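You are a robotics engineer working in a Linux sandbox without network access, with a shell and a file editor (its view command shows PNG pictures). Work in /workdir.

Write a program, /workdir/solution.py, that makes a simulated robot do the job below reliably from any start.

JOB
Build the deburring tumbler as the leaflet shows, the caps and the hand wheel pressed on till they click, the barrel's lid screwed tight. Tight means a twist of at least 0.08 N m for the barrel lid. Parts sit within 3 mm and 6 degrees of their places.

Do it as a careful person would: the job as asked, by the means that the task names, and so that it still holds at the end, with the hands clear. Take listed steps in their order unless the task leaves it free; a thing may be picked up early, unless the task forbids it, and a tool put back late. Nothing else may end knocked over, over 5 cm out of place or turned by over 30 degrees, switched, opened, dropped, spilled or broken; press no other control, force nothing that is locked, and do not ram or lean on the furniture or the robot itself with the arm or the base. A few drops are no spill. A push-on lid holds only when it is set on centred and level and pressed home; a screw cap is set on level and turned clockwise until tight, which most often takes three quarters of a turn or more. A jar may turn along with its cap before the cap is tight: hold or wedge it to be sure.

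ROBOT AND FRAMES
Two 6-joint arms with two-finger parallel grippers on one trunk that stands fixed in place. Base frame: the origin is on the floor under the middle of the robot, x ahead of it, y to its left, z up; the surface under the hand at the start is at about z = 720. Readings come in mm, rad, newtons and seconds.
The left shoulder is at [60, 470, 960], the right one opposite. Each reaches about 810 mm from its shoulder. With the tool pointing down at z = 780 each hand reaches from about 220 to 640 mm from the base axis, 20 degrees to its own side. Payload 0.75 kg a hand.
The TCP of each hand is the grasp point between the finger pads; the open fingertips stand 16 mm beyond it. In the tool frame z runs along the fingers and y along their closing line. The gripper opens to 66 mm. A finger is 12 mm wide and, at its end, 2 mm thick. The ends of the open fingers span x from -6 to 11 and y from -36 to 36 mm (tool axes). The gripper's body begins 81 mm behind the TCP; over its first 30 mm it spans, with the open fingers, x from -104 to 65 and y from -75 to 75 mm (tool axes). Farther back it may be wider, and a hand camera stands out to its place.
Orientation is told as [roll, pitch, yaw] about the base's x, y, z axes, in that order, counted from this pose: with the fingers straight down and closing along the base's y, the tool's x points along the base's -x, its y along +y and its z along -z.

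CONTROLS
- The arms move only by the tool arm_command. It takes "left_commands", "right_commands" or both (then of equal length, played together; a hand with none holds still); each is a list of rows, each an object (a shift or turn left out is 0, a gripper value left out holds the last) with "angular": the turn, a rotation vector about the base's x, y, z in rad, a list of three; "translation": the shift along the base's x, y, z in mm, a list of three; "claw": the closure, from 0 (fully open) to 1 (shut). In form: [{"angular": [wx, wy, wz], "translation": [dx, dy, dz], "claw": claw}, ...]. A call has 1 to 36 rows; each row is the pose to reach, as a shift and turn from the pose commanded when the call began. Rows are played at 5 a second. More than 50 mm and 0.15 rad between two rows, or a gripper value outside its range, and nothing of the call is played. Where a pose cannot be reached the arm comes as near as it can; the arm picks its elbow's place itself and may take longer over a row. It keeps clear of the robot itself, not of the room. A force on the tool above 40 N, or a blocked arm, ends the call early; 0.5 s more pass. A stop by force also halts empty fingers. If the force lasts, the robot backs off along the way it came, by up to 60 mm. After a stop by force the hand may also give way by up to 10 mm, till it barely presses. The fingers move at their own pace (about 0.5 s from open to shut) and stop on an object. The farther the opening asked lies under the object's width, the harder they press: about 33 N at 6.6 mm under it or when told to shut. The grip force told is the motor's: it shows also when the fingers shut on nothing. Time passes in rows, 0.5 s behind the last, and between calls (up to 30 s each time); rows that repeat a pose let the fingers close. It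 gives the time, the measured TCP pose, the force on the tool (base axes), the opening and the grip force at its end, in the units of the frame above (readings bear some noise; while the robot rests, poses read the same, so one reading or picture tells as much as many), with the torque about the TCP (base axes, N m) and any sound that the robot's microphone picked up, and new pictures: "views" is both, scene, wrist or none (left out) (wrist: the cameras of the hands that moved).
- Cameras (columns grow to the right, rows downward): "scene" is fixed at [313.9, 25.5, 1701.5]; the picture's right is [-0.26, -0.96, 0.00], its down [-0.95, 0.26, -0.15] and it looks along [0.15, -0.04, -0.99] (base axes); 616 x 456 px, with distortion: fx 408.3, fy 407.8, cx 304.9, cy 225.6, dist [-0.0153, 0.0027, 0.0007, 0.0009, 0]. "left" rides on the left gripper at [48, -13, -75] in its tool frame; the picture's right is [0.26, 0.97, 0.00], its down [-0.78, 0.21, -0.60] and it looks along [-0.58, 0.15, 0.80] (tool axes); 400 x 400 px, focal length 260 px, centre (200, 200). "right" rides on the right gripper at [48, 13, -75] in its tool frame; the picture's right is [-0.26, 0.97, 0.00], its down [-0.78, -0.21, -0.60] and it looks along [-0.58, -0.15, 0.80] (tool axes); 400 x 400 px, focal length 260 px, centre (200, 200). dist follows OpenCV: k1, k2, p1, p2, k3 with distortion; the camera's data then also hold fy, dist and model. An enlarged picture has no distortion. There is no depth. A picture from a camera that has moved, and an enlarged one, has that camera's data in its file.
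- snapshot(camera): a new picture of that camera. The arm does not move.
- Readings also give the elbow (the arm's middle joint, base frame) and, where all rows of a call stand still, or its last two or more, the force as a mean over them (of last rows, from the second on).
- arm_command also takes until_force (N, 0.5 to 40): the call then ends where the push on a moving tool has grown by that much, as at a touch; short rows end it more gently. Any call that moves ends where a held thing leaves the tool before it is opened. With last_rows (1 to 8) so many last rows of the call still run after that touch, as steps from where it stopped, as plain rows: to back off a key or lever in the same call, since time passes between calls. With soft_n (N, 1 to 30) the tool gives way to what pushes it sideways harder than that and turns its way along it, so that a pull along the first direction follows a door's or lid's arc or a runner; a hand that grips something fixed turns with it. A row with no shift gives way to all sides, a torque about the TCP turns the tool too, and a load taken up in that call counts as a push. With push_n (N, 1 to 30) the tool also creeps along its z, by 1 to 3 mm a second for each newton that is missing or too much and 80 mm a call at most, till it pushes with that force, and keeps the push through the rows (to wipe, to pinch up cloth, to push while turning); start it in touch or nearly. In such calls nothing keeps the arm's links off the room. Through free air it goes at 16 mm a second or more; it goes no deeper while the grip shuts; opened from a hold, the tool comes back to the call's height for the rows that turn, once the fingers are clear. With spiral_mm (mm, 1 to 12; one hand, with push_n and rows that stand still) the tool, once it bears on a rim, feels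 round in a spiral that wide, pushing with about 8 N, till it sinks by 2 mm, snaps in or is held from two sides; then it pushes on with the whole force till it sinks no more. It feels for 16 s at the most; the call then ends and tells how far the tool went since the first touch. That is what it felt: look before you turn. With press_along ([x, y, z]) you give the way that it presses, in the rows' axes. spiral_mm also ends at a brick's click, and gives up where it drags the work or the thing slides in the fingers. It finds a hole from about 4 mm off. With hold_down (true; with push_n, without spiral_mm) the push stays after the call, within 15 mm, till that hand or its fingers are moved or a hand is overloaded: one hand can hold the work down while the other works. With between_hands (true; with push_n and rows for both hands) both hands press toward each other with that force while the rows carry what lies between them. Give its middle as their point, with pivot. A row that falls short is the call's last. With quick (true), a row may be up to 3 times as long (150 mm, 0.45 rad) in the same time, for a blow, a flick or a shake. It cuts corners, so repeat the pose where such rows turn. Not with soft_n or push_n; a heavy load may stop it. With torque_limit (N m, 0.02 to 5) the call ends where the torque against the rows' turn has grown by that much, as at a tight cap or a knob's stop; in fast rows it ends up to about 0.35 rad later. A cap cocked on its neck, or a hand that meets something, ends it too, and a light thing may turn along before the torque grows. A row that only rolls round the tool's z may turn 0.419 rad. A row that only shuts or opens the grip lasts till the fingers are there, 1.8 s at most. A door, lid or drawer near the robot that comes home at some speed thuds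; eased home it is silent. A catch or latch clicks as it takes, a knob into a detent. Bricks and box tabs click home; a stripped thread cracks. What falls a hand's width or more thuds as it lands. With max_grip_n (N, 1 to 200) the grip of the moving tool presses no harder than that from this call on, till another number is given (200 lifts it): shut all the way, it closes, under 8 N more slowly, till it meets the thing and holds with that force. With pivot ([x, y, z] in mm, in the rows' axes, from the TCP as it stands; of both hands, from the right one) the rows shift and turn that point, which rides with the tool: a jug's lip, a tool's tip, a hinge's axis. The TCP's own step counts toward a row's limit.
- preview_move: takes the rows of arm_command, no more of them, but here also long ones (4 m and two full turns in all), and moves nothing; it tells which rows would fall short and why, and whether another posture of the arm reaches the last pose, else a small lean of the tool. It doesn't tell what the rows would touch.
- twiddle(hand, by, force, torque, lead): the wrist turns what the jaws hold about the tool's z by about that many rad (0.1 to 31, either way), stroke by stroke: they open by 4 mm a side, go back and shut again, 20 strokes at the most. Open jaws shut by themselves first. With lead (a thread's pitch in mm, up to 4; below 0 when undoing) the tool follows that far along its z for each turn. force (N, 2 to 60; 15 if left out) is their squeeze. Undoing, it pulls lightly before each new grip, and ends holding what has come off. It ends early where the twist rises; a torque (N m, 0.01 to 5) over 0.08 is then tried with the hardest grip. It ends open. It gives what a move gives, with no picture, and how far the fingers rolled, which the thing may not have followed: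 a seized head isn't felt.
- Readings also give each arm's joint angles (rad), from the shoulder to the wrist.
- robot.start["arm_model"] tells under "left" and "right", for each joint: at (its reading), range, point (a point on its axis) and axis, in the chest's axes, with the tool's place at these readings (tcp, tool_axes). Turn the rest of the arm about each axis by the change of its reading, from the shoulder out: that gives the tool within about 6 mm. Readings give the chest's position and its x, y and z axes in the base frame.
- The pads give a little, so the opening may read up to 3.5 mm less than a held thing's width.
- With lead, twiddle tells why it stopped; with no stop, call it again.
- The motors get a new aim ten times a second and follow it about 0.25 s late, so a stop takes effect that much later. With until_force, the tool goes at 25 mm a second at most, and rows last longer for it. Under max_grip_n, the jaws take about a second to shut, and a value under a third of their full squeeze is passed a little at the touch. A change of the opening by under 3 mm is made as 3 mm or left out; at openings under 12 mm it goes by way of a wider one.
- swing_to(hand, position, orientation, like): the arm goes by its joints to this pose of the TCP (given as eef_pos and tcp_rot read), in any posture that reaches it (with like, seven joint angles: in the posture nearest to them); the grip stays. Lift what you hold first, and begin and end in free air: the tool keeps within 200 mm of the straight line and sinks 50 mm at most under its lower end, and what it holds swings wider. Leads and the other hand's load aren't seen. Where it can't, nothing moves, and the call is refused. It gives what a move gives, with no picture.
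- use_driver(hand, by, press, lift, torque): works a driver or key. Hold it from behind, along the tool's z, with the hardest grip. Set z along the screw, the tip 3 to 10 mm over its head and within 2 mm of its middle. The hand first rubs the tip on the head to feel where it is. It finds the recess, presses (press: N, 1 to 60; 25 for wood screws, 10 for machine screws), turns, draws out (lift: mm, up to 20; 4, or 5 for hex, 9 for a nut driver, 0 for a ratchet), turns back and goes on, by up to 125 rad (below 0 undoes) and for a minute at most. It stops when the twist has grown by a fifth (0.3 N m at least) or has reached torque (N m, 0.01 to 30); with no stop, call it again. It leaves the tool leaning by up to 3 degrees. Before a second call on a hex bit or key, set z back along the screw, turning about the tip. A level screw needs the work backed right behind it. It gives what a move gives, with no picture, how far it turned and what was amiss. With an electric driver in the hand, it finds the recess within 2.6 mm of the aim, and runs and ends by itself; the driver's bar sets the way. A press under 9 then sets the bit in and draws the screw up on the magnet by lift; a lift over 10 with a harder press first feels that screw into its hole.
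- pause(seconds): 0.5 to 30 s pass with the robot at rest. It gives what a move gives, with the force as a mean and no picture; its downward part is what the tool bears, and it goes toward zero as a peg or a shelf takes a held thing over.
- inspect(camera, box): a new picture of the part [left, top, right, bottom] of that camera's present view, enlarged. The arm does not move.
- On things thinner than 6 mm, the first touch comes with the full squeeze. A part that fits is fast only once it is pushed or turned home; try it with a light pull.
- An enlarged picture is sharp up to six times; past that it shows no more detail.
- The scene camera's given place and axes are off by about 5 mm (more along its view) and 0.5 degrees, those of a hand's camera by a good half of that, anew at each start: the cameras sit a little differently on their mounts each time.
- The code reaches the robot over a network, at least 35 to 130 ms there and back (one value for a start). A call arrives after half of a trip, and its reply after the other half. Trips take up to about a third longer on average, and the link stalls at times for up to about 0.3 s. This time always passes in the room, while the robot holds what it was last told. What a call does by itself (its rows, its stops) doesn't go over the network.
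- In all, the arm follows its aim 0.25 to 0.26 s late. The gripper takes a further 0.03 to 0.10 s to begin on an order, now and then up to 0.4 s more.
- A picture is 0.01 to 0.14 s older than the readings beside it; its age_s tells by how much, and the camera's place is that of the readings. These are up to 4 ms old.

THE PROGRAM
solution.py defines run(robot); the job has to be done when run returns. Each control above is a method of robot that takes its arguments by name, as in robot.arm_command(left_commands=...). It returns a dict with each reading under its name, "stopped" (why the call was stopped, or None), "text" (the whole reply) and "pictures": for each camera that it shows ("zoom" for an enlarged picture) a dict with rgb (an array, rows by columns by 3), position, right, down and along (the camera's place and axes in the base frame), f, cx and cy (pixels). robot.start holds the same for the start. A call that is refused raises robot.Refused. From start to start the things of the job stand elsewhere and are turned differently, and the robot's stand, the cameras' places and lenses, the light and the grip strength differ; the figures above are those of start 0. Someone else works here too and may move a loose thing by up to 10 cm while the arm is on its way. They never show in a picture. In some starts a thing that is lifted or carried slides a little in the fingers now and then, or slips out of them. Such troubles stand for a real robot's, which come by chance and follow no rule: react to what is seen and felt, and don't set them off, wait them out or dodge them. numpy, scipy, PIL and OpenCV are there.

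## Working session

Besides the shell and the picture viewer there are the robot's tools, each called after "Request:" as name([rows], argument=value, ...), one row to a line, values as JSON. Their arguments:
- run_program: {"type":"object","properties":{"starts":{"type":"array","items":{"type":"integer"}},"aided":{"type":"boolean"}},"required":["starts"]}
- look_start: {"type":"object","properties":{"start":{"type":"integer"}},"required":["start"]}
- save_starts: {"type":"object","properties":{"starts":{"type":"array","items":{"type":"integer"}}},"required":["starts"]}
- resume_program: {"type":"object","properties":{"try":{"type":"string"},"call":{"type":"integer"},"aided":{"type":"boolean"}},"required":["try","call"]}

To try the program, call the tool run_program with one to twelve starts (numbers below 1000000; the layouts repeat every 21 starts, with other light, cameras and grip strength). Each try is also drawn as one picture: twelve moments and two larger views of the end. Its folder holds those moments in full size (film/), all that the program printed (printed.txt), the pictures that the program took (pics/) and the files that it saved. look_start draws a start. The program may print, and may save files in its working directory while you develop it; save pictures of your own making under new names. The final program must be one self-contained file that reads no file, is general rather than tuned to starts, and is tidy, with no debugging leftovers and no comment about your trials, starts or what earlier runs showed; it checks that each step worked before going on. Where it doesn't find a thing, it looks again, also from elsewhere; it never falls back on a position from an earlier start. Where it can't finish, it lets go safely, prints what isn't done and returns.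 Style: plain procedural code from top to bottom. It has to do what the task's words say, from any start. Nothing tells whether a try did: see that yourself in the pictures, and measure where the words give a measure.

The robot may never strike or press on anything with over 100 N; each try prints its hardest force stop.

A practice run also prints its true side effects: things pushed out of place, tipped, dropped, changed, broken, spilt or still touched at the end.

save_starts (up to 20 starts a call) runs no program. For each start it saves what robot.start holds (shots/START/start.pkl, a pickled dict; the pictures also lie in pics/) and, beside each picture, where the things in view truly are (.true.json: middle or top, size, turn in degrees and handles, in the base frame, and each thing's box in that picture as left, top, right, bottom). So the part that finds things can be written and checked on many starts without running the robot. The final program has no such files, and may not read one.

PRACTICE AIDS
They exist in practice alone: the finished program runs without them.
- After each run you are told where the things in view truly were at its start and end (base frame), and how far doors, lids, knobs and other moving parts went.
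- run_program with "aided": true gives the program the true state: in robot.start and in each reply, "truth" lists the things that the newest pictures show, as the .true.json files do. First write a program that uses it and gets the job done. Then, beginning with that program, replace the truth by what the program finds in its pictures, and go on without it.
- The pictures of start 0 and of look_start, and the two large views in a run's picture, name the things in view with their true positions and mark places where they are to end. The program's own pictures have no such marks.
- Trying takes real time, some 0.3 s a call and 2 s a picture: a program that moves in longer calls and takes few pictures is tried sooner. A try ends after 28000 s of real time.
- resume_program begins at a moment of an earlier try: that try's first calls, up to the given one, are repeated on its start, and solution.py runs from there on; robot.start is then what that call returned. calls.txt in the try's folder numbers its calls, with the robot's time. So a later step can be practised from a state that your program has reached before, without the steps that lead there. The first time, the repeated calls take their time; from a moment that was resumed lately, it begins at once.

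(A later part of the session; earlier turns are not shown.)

```bash
cd /workdir && head -75 runs/034_start0/dev.txt | cut -c1-200 | grep -v "obs scene" | tail -45; echo; grep -v "obs scene [0-9]\{4\}" runs/034_start6/dev.txt | cut -c1-200 | grep -v "^\[[0-9]*\] \(barrel\|pan\|drive\|idle\|wheel\|lid\|cap\|block\) " | head -70
```

```text
[25] lid [ 97.27 154.84  20.  ] 791 1.8092526704015783
[26] lid [270.79 415.76  20.01] 420 0.23758820324212862
[27] lid [-446.33  -40.09   19.99] 408 0.4073021474415478
[28] cap [248.1  -68.78  20.  ] 832 1.733123411625073
[29] cap [131.57 -32.77  20.  ] 827 1.8836327729419313
[30] cap [199.19 -47.9   20.  ] 794 1.8969044840232867
[31] cap [ 141.13 -128.74   20.  ] 759 1.8431326221704079
[32] block [260.69 435.19  20.01] 790 0.38721941866953813
[33] block [-286.87  -11.34   19.99] 549 1.51056554251937
[34] block [-234.84  -49.65   19.99] 546 1.5740789126896082
[35] block [ -61.11 -107.28   20.  ] 481 1.885868867275984
[36] block [-355.72   95.74   19.99] 287 0.39033994609983974
[37] block [-187.97 -136.04   19.99] 159 1.252365275360324
[38] block [-199.03 -146.74   19.99] 144 1.2475659015899307
[40]   obs left 259 base 0.87 [ 8.66 -0.81  0.54  0.62 -1.67  0.06] sd [20.58 21.21 24.1   3.33  3.02  3.11]
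[42]   obs left 259 base 0.89 [ 0.29 -0.29 -0.83  0.05  0.09 -0.2 ] sd [1.37 1.61 1.38 0.38 0.4  0.4 ]
[44]   obs left 259 base 0.87 [ 0.92 -0.11  0.86  0.    0.05  0.18] sd [1.34 1.17 1.34 0.36 0.35 0.36]
[48]   obs right 259 base 0.88 [ 3.57 -7.42 -4.32 -1.55  1.19 -0.45] sd [20.82 21.06 18.5   3.06  3.1   3.3 ]
[50]   obs right 259 base 0.84 [ 2.21  0.86  1.55  0.2   0.17 -0.13] sd [1.16 1.18 1.21 0.38 0.41 0.32]
[52]   obs right 259 base 0.85 [ 0.64 -0.17 -0.17  0.13 -0.01 -0.03] sd [1.15 1.19 1.03 0.35 0.37 0.31]
[54]   obs right 259 base 0.82 [ 0.17 -0.04  0.17  0.1   0.03  0.1 ] sd [0.67 0.69 0.64 0.23 0.24 0.21]
[56] survey [] [('barrel', '[-192.27   40.55   -0.01    0.03   -0.    -59.73]'), ('pan', '[  47.44 -111.76   -0.01    0.      0.   -171.12]'), ('drive', '[ -52.29  114.93   19.61 -124.53   -5.82 -124.
[56] checkpoint 00pan
[56] ==== take pan right 0 57 2.7 [  47.44 -111.76   -0.01    0.      0.   -171.12]
[58]   obs right 259 pan 0.98 [ 1.88 -0.34 -1.41 -0.05  0.05  0.03] sd [2.23 2.22 0.89 0.31 0.31 3.02]
[58]   obs right 259 block 2 0.79 [ 1.67 -1.08  2.13  0.19 -0.35 -0.21] sd [1.23 1.56 1.47 0.29 0.3  0.76]
[58]   obs right 259 block 3 0.84 [-0.02  0.03 -0.02  0.01  0.01 -0.1 ] sd [0.72 0.55 0.54 0.24 0.19 0.7 ]
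[58]   obs right 259 block 4 0.79 [-0.03  0.16  0.12  0.05  0.03 -0.34] sd [0.68 0.55 0.54 0.24 0.17 0.8 ]
[63]   obs right 259 pan 0.9 [ 0.57  0.56 -0.    0.03 -0.02 -0.02] sd [0.46 0.46 0.53 0.2  0.19 0.24]
[66]   obs right 259 pan 0.87 [ 0.11  0.02 -0.2   0.18 -0.17 -0.15] sd [0.51 0.65 1.62 1.37 1.05 0.48]
[66] hold pan [-1.41 -0.07  0.01  0.03 -0.34  0.14]
[69]   obs right 259 base 0.89 [ 1.08  2.39  1.69  0.18 -0.01  0.31] sd [0.82 0.93 0.76 0.28 0.27 0.27]
[69]   obs right 259 pan 0.85 [0.19 0.42 0.26 0.09 0.   0.03] sd [0.48 0.48 1.57 1.15 1.17 0.27]
[69] hold pan [-1.85  0.07 -0.26 -0.04 -0.42  0.09]
[70] hover [ 3.    2.59 14.12]
[71] guide [2.5, 2.5, 9] (0, 0, 0) -> [3.9  1.95 7.88] [11.17 -0.97  4.6 ]
[72] guide [2.5, 2.5, 8] [0, 0, -3] -> [3.02 2.06 7.2 ] [ 6.72 -1.33  8.9 ]
[73] guide [-2, -1.5, 7] [-1, -2.5, -3.5] -> [-0.64 -1.15  4.07] [16.97  2.15  5.8 ]
[74] guide [-1, -1, 3] [0, -1, -3.5] -> [-0.8  -1.43  3.82] [-18.39   2.37  -0.3 ]
[75] guide [0, 0, -1] [0, 0, -5] -> [-0.91 -1.03  1.8 ] [-15.13   1.25   4.1 ]
[79]   obs right 259 base 0.92 [-0.14  0.93  0.5   0.19  0.03  0.1 ] sd [0.65 0.66 0.59 0.24 0.23 0.22]
[79]   obs right 259 pan 0.94 [-0.79  0.04  0.27 -3.08  2.82 -0.07] sd [1.11 1.11 1.09 1.57 1.57 1.51]
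[79] in place pan 0.9402789671432409 1.08 [-1.12 -0.71 12.59  0.72 -3.86 -0.27]
[79] TROUBLE the pan is not seen at its place
[83] in place pan 0.8928079206992805 1.05 [ 2.92 -0.63 12.37  0.06 -5.09  0.34]

[37]   obs left 259 base 0.78 [ 6.79 -2.34  6.72  0.38 -3.36  0.56] sd [20.77 21.2  24.21  3.33  3.04  3.09]
[39]   obs left 259 base 0.88 [-2.81 -2.22  0.45 -0.59 -0.17 -0.27] sd [1.77 1.86 1.47 0.41 0.4  0.46]
[41]   obs left 259 base 0.92 [ 0.68  1.43  0.57 -0.04 -0.58  0.13] sd [1.44 1.3  1.39 0.36 0.36 0.38]
[43]   obs left 259 base 0.86 [-0.12  0.57 -0.52  0.11 -0.13  0.09] sd [0.88 0.86 0.86 0.27 0.26 0.28]
[47]   obs right 259 base 0.91 [-0.29 12.55  2.75  2.11 -0.2  -0.42] sd [20.93 21.05 18.62  3.05  3.12  3.29]
[49]   obs right 259 base 0.87 [ 0.21 -1.16 -0.85  0.02 -0.18 -0.07] sd [1.16 1.19 1.16 0.38 0.41 0.31]
[51]   obs right 259 base 0.85 [-0.    0.61  0.25  0.18 -0.08  0.03] sd [1.17 1.22 1.05 0.36 0.37 0.32]
[53]   obs right 259 base 0.86 [-0.24 -0.43 -0.36  0.06  0.02  0.01] sd [0.69 0.71 0.66 0.23 0.24 0.22]
[55] survey [] [('barrel', '[-156.98   65.2     0.      0.07   -0.01  -80.52]'), ('pan', '[ -10.9  -115.98   -0.01   -0.      0.   -168.16]'), ('drive', '[  -1.02  114.66   17.84 -124.99   -4.9  -124.
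[55] checkpoint 00pan
[55] ==== take pan right 0 57 3.2 [ -10.9  -115.98   -0.01   -0.      0.   -168.16]
[57]   obs right 259 pan 0.14 [ 0.  0. -0.  0.  0.  0.] sd [2.29 2.23 0.97 0.31 0.32 3.02]
[57]   obs right 259 pan 0.22 [ 0.  0. -0.  0.  0.  0.] sd [7.36 7.35 0.97 0.31 0.32 8.55]
[57] TROUBLE the pan is not where it was
[77] survey [] [('barrel', '[-157.29   65.25    0.01    0.07   -0.01  -80.51]'), ('pan', '[ -76.8  -145.9    -0.01   -0.01    0.   -168.52]'), ('drive', '[  -1.12  115.08   16.6  -124.96   -4.95 -124.
[77] checkpoint 00pan
[77] ==== take pan right 30 57 5.1 [ -76.8  -145.9    -0.01   -0.01    0.   -168.52]
[79]   obs right 259 pan 0.75 [ 2.26  1.88 -2.1  -0.07  0.07  0.05] sd [2.43 2.26 1.01 0.3  0.32 3.02]
[79]   obs right 259 pan 0.76 [ 0.1   0.1  -0.17 -0.01  0.   -0.05] sd [0.27 0.3  0.34 0.29 0.3  0.28]
[79]   obs right 259 block 2 0.67 [ 0.69 -0.19  0.02 -0.   -0.02 -0.01] sd [1.28 1.09 0.64 0.28 0.3  0.79]
[85]   obs right 259 pan 0.71 [ 0.08  0.35  0.23 -0.05  0.04 -0.09] sd [0.63 0.63 0.61 0.27 0.29 0.28]
[88]   obs right 259 pan 0.86 [ 0.07  0.13  1.47 -0.36  0.26  0.14] sd [0.55 0.77 1.69 1.42 1.   0.48]
[88] hold pan [ 0.02  0.02 -1.26 -0.07  0.69 -0.1 ]
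[90]   obs right 259 pan 0.42 [ 0. -0.  0. -0.  0.  0.] sd [0.68 0.72 1.69 1.28 1.3  0.39]
[90]   obs right 259 pan 0.76 [-0.19 -0.28 -3.63 -2.68  2.65  0.16] sd [1.8  1.81 4.46 5.11 5.13 0.44]
[90] hold pan [ 2.16 -0.04  1.69 -0.13  4.47 -0.25]
[97]   obs right 259 pan 0.95 [ 1.33  0.22 -1.23 -0.07  0.01 -0.12] sd [2.75 2.42 0.83 0.32 0.31 3.02]
[97] ==== take pan right 10 57 2.3 [ -32.3  -138.28    0.5     0.     -0.      0.11]
[99]   obs right 259 pan 0.87 [ 0.75 -0.55 -1.62  0.03  0.01 -0.03] sd [2.41 2.26 0.81 0.29 0.3  3.03]
[99]   obs right 259 block 2 0.65 [ 0.05  0.2   0.07  0.01 -0.02  0.05] sd [1.12 1.06 0.85 0.28 0.28 0.78]
[99]   obs right 259 block 4 0.57 [ 0.05  0.06 -0.    0.02  0.01  0.06] sd [0.73 0.71 0.96 0.24 0.26 0.76]
[105]   obs right 259 pan 0.82 [-0.12  0.09  0.12  0.02 -0.03 -0.08] sd [0.66 0.66 0.53 0.25 0.22 0.25]
[108]   obs right 259 pan 0.82 [ 0.26  0.26 -0.49  0.68 -0.68 -0.08] sd [0.73 0.72 1.62 1.22 1.23 0.47]
[108] hold pan [-0.54  0.    0.66  0.01 -0.98  0.07]
[111]   obs right 259 base 0.88 [-0.11 -0.23  0.97 -0.11 -0.07 -0.07] sd [0.82 0.87 0.69 0.28 0.27 0.29]
[111]   obs right 259 pan 0.95 [ 0.02  0.15  0.23  0.32 -0.25  0.14] sd [0.59 0.58 1.57 1.15 1.15 0.28]
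[111] hold pan [-0.69  0.08  0.44 -0.06 -1.39 -0.04]
[116] hover [ 3.95  2.75 14.49]
[117] guide [2.5, 2.5, 9] (0, 0, 0) -> [2.48 2.34 9.46] [ 9.76 -0.68  4.1 ]
[118] guide [2.5, 2.5, 8] [0, 0, -3] -> [0.59 2.83 7.82] [11.74 -0.68  7.3 ]
[119] guide [-2, -1.5, 7] [-1, -2.5, -3.5] -> [-0.22 -1.17  1.8 ] [13.22  2.23  3.3 ]
[120] guide [-1, -1, 3] [0, -1, -3.5] -> [-0.08 -1.18 -0.71] [-17.05   2.57  -5.1 ]
[121] guide [0, 0, -1] [0, 0, -5] -> [-0.16 -1.38 -1.73] [-16.69   0.95  -0.3 ]
[125]   obs right 259 base 0.95 [-0.11  0.02  0.66 -0.07 -0.08  0.04] sd [0.7  0.71 0.61 0.25 0.25 0.25]
[125]   obs right 259 pan 0.99 [ 0.27  0.37 -0.03 -0.24  0.24  0.21] sd [1.18 1.18 1.09 1.56 1.56 1.51]
[125] in place pan 0.9855384855063182 0.65 [-1.15 -0.51  8.58  0.21 -0.49  0.41]
[125] done pan TRUE chip pan [ 0.7 -0.7 20. ] yaw -135.0 tilt 0 base [491.0, -110.0, 730.0] -135.0
[125] checkpoint 01block
[125] ==== take block 1 right 40 24 4.9 [-135.31   -6.44   -0.01    0.01   -0.      6.01]
[127]   obs right 259 block 1 0.83 [ 1.24  0.07  0.2  -0.04 -0.12  1.54] sd [2.21 2.25 0.77 0.27 0.28 3.07]
[127]   obs right 259 block 2 0.98 [-0.07  0.03  0.01  0.    0.    0.1 ] sd [1.13 0.9  0.74 0.24 0.25 0.75]
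[127]   obs right 259 block 3 0.89 [ 0.09  0.14 -0.04 -0.   -0.07  0.27] sd [0.41 0.89 0.51 0.24 0.24 0.73]
[127]   obs right 259 block 4 0.85 [ 0.15 -0.44  0.34  0.06 -0.06  0.1 ] sd [0.31 0.66 0.56 0.22 0.2  0.68]
[132]   obs right 259 block 1 0.88 [-0.01 -0.02  0.52 -0.04 -0.09 -0.26] sd [0.72 0.73 0.63 0.24 0.24 1.19]
[135]   obs right 259 block 1 0.93 [-0.09 -0.3   0.05 -0.25  0.11  0.01] sd [0.81 1.01 1.63 1.35 1.08 0.46]
[135] hold block 1 [-1.25 -0.11 -0.43  0.05 -0.01 -0.05]
[137]   obs right 259 block 1 0.93 [ 0.25  0.01 -2.49  0.04 -0.2   0.1 ] sd [1.04 0.41 1.57 0.64 1.59 0.46]
[137] hold block 1 [ 0.16 -0.17  1.63  0.01 -0.21 -0.13]
[137]   obs right 259 barrel None [ 0. -0.  0. -0. -0. -0.] sd [1.38 1.8  1.93 0.29 0.34 2.03]
[137] TROUBLE the barrel is no longer where it was
[142]   obs right 259 block 1 0.96 [ 0.1   0.15 -0.1   0.21 -0.07  0.08] sd [0.74 0.9  1.57 1.33 1.09 0.47]
[142] hold block 1 [ 0.08 -0.15  1.82 -0.09 -0.42 -0.15]
[142]   obs right 259 block 3 0.94 [-0.    0.02 -0.05 -0.01 -0.06  0.04] sd [0.92 0.98 0.88 0.28 0.28 0.57]
[142]   obs right 259 block 4 0.91 [ 0.31 -0.58  0.1  -0.03 -0.02 -0.12] sd [0.45 0.81 0.64 0.26 0.24 0.69]
[149]   obs right 259 block 1 0.81 [-0.19  0.37  0.21 -0.03 -0.07  0.62] sd [2.31 2.38 0.66 0.25 0.25 3.02]
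[152] in place pan 0.9919312848833829 0.29 [ 0.76 -0.63  9.87 -0.8  -0.25  0.02]
[165] survey [] [('barrel', '[-157.26   65.29    0.01    0.07   -0.    -80.25]'), ('drive', '[  -1.02  115.57   15.37 -124.96   -4.94 -124.96]'), ('idle', '[ -7.45 163.31  20.31   3.66 -89.94   3.65]'
[165] checkpoint 01block
[165] ==== take block 1 right 40 24 5.2 [-137.45   -5.65   -0.14    0.02    0.      7.17]
[167]   obs right 259 block 1 0.83 [ 1.26  0.72  0.21 -0.02 -0.09  1.12] sd [2.18 2.2  0.78 0.27 0.28 3.07]
```

```bash
cd /workdir && cp -r src bak/src_0615 && wc -l src/*.py && cat src/a_math.py src/b_shapes.py
```

```text
   86 src/a_math.py
  136 src/b_shapes.py
  220 src/c_vision.py
   88 src/d_arms.py
  203 src/e_world.py
  168 src/f_motion.py
  106 src/g_room.py
  168 src/h_planning.py
  172 src/i_handling.py
  294 src/j_fitting.py
  190 src/k_finding.py
  162 src/l_job.py
 1993 total
"""Builds the deburring tumbler in the order of its leaflet.

Lengths are in mm and angles in rad.  A pose is a 4 x 4 matrix in the robot's base frame.
"""
from functools import lru_cache
from types import SimpleNamespace

import cv2
import numpy as np
from scipy.optimize import least_squares
from scipy.spatial import ConvexHull
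from scipy.spatial.transform import Rotation

S = SimpleNamespace()
HANDS = ("left", "right")
X, Y, Z = np.eye(3)
DEG = np.pi / 180


class Trouble(Exception):
    """A step did not work out."""


# ---------------------------------------------------------------- poses

def turn(vector):
    return cv2.Rodrigues(np.array(vector, float))[0]


def turn_vector(matrix):
    return Rotation.from_matrix(matrix).as_rotvec()


def pose(position=(0, 0, 0), rotation=np.eye(3)):
    result = np.eye(4)
    result[:3, :3] = rotation
    result[:3, 3] = position
    return result


def inverse(a):
    return pose(-a[:3, :3].T @ a[:3, 3], a[:3, :3].T)


def apply(a, points):
    return np.asarray(points, float) @ a[:3, :3].T + a[:3, 3]


def unit(vector):
    return vector / (np.linalg.norm(vector, axis=-1, keepdims=True) + 1e-12)


def norm(vector):
    return float(np.linalg.norm(vector))


def wrap(angle, period=2 * np.pi):
    return (angle + period / 2) % period - period / 2


def angle_between(a, b):
    return float(np.arccos(np.clip(unit(a) @ unit(b), -1, 1)))


def turn_onto(a, b):
    """The smallest rotation that takes direction a to direction b."""
    return turn(unit(np.cross(a, b)) * angle_between(a, b))


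def heading(vector):
    return float(np.arctan2(vector[1], vector[0]))


def nudged(a, step):
    """Pose a, shifted and turned about its own origin; the step is in base axes."""
    return pose(a[:3, 3] + step[:3], turn(step[3:]) @ a[:3, :3])


def difference(a, b):
    """The step that takes pose b to pose a."""
    return np.r_[a[:3, 3] - b[:3, 3], turn_vector(a[:3, :3] @ b[:3, :3].T)]


def shifted(a, shift):
    return pose(a[:3, 3] + shift, a[:3, :3])

# ---------------------------------------------------------------- shapes
# A shape has points on its edges (position, tangent, the normals of both faces, weight), round
# walls about its z axis, and convex solids that hide what lies behind them.

STEP = 1.5


def line(a, b, first, second, weight=1.0, trim=0.8):
    a, b = np.array(a, float), np.array(b, float)
    length = norm(b - a)
    along = np.linspace(trim, length - trim, max(2, int((length - 2 * trim) / STEP) + 1))
    rest = np.r_[unit(b - a), first, second, weight]
    return np.c_[a + along[:, None] * unit(b - a), np.tile(rest, (len(along), 1))]


def rectangle(centre, half_x, half_y, face, outward=1, weight=1.0, trim=0.8):
    corners = np.array(centre) + np.array([[-1, -1, 0], [1, -1, 0], [1, 1, 0], [-1, 1, 0]]) * [half_x, half_y, 0]
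    return np.vstack([line(corners[i], corners[(i + 1) % 4], face, outward * side, weight, trim)
                      for i, side in enumerate((-Y, X, Y, -X))])


def uprights(half_x, half_y, low, high, weight=1.0):
    return np.vstack([line([a * half_x, b * half_y, low], [a * half_x, b * half_y, high], a * X, b * Y, weight)
                      for a in (-1, 1) for b in (-1, 1)])


def circle(radius, height, first, second, weight=1.0):
    """The faces' normals are given as (outward, upward)."""
    angles = np.linspace(0, 2 * np.pi, int(2 * np.pi * radius / STEP), endpoint=False)
    out = np.c_[np.cos(angles), np.sin(angles), 0 * angles]
    return np.c_[out * radius + height * Z, np.cross(Z, out), unit(out * first[0] + Z * first[1]),
                 unit(out * second[0] + Z * second[1]), weight + 0 * angles]


def corners(low, high):
    return np.array([[x, y, z] for x in (low[0], high[0]) for y in (low[1], high[1]) for z in (low[2], high[2])], float)


def drum(radius, low, high):
    angles = np.arange(16) * np.pi / 8
    return np.array([[radius * np.cos(a), radius * np.sin(a), z] for a in angles for z in (low, high)])


def make_shape(edges, bodies, tubes=(), tint=None, crease=0.7, rough=0.13):
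    solids = [np.unique(np.round(ConvexHull(body).equations, 6), axis=0) for body in bodies]
    points = np.vstack(bodies)
    middle = (points.min(0) + points.max(0)) / 2
    return SimpleNamespace(edges=np.vstack(edges) if edges else np.zeros((0, 13)), solids=solids, bodies=bodies,
                           tubes=tubes, tint=tint, crease=crease, rough=rough, middle=middle,
                           radius=np.linalg.norm(points - middle, axis=1).max())


def disc(radius, low, high, weight=1.0):
    """Both rims of a round body."""
    return np.vstack([circle(radius, low, (1, 0), (0, -1), weight), circle(radius, high, (1, 0), (0, 1), weight)])


def block_shape(slot=4.6, floor=33.5):
    edges = [uprights(7.95, 11.95, 0, 46), rectangle([0, 0, 0], 7.95, 11.95, -Z)]
    for side in (-1, 1):
        edges.append(rectangle([0, side * (11.95 + slot) / 2, 45.95], 7.95, (11.95 - slot) / 2, Z))
        edges += [line([end * 7.95, side * slot, floor + slot], [end * 7.95, side * slot, 46], end * X, -side * Y, 0.6)
                  for end in (-1, 1)]
    return make_shape(edges, [corners([-8, -12, 0], [8, 12, floor]), corners([-8, -12, 0], [8, -slot, 46]),
                              corners([-8, slot, 0], [8, 12, 46])], tint="pale", crease=0.5)


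def cap_shape(length=10.85, width=14.85, leg=12.25, lip=6.4):
    edges = [rectangle([0, 0, 11.9], length, width, Z), uprights(length, width, 0, 11.9, 0.7)]
    for side in (-1, 1):
        edges += [line([-length, side * width, 0], [length, side * width, 0], side * Y, -Z),
                  line([side * length, -leg, lip], [side * length, leg, lip], side * X, -Z, 0.6)]
        edges += [line([end * length, side * leg, 0], [end * length, side * leg, lip], end * X, -side * Y, 0.6)
                  for end in (-1, 1)]
    return make_shape(edges, [corners([-11, -15, lip], [11, 15, 12]), corners([-11, -15, 0], [11, -leg, 12]),
                              corners([-11, leg, 0], [11, 15, 12])], tint="orange")


def roller_shape(end, tint):
    """The axis is z, from the short end to the end given."""
    parts = [(9, -46, 46), (12.5, -49, -46), (12.5, 46, 49), (5, -63.3, 63.3), (4, -81, end)]
    edges = [disc(12.5, -49, -46), disc(12.5, 46, 49), disc(5, -63.3, 63.3, 0.6), disc(4, -81, end)]
    tubes = [(9, -46, 46, 1.0), (5, -63.3, -49, 0.6), (5, 49, 63.3, 0.6), (4, -81, -63.3, 0.6), (4, 63.3, end, 0.6)]
    return make_shape(edges, [drum(*part) for part in parts], tubes, tint)


def barrel_shape(wall=82.0, shoulder=85.0, flat=25.0, neck=13.0, top=96.6):
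    edges = [circle(28, 0.5, (1, 0), (0, -1)), circle(28, wall, (1, 0), (0.7, 0.7)),
             circle(flat, shoulder, (0.7, 0.7), (0, 1), 0.6), circle(neck, top, (1, 0), (0, 1))]
    return make_shape(edges, [np.vstack([drum(28, 0, wall), drum(flat, 0, shoulder)]), drum(neck, shoulder, top)],
                      [(28, 1, wall, 1.0), (neck, shoulder, top, 1.0)], "yellow", 0.5)


def wheel_shape(rim=19.4, hub=8.0, under=6.0):
    return make_shape([disc(rim, under, 17.9), circle(hub, 0, (1, 0), (0, -1))], [drum(20, under, 18), drum(hub, 0, under)],
                      [(rim, under, 18, 1.0), (hub, 0, under, 1.0)], "black", 0.3, 0.4)


def lid_shape(rim=16.45, top=13.9):
    return make_shape([disc(rim, 0, top)], [drum(16.5, 0, 14)], [(rim, 0, top, 1.0)], "black", 0.4)


def pan_shape(length=51.5, width=28.5, top=19.2):
    edges = [rectangle([0, 0, top], length, width, Z, trim=4), rectangle([0, 0, 0.5], length, width, -Z, weight=0.3, trim=4)]
    return make_shape(edges, [corners([-length, -width, 0], [length, width, 20])], crease=0.15)


@lru_cache(maxsize=None)
def finger_shape(width):
    """Both fingers in the tool's frame."""
    edges, bodies = [], []
    for side in (-1, 1):
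        spots = np.array([[-1.3, 0, 16], [9.17, 0.31, 16], [-24.3, 6.22, -50], [17.81, 21.99, -30], [9.17, 0, 16],
                          [-1.3, 0.5, 16], [-12, 22, -30], [32, 6, -46], [20, 26, -50], [-14, 26, -50]])
        spots[:, 1] = side * (spots[:, 1] + width / 2 + 0.14)
        bodies.append(spots)
        edges += [line(spots[0], spots[4], -side * Y, Z), line(spots[0], spots[2], -side * Y, -X),
                  line(spots[1], spots[3], X, side * Y)]
    return make_shape(edges, bodies)


HAND = make_shape([], [corners([-22, -60, -73], [24, 60, -50]), corners([-24, -76, -97], [26, 76, -73]),
                       corners([-106, -26, -137], [-24, 26, -95]), corners([47, -22, -93], [66, 22, -71]),
                       corners([-32, -30, -220], [28, 30, -97])])
SOCKETS = [(-72.0, 21.0), (-72.0, -21.0), (72.0, 21.0), (72.0, -21.0)]
BASE = make_shape(
    [rectangle([0, 0, 20], 87.9, 55.9, Z), rectangle([0, 0, 0], 88, 56, -Z, weight=0.3), uprights(87.9, 55.9, 0, 20),
     rectangle([0, 0, 20], 52.7, 29.7, Z, -1, trim=4)]
    + [rectangle([x, y, 20], 8.55, 12.55, Z, -1, trim=1.5) for x, y in SOCKETS],
    [corners([-88, -56, 0], [88, 56, 20])], tint="blue")
REST = make_shape([], [corners([x - 5, -45, 0], [x + 5, 45, 22]) for x in (-57, 57)] + [corners([-62, -45, 0], [62, 45, 3])])
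TRUNK = make_shape([], [corners([-150, -560, -400], [177, 560, -130])])
LEAFLET = make_shape([], [np.array([[x, y, z] for x in (-210, 210) for y, z in ((0, 0), (150, 265), (193, 0))], float)])
SHAPES = {"base": BASE, "pan": pan_shape(), "block": block_shape(), "drive": roller_shape(103, None),
          "idle": roller_shape(81, None), "cap": cap_shape(), "wheel": wheel_shape(), "barrel": barrel_shape(),
          "lid": lid_shape()}
```

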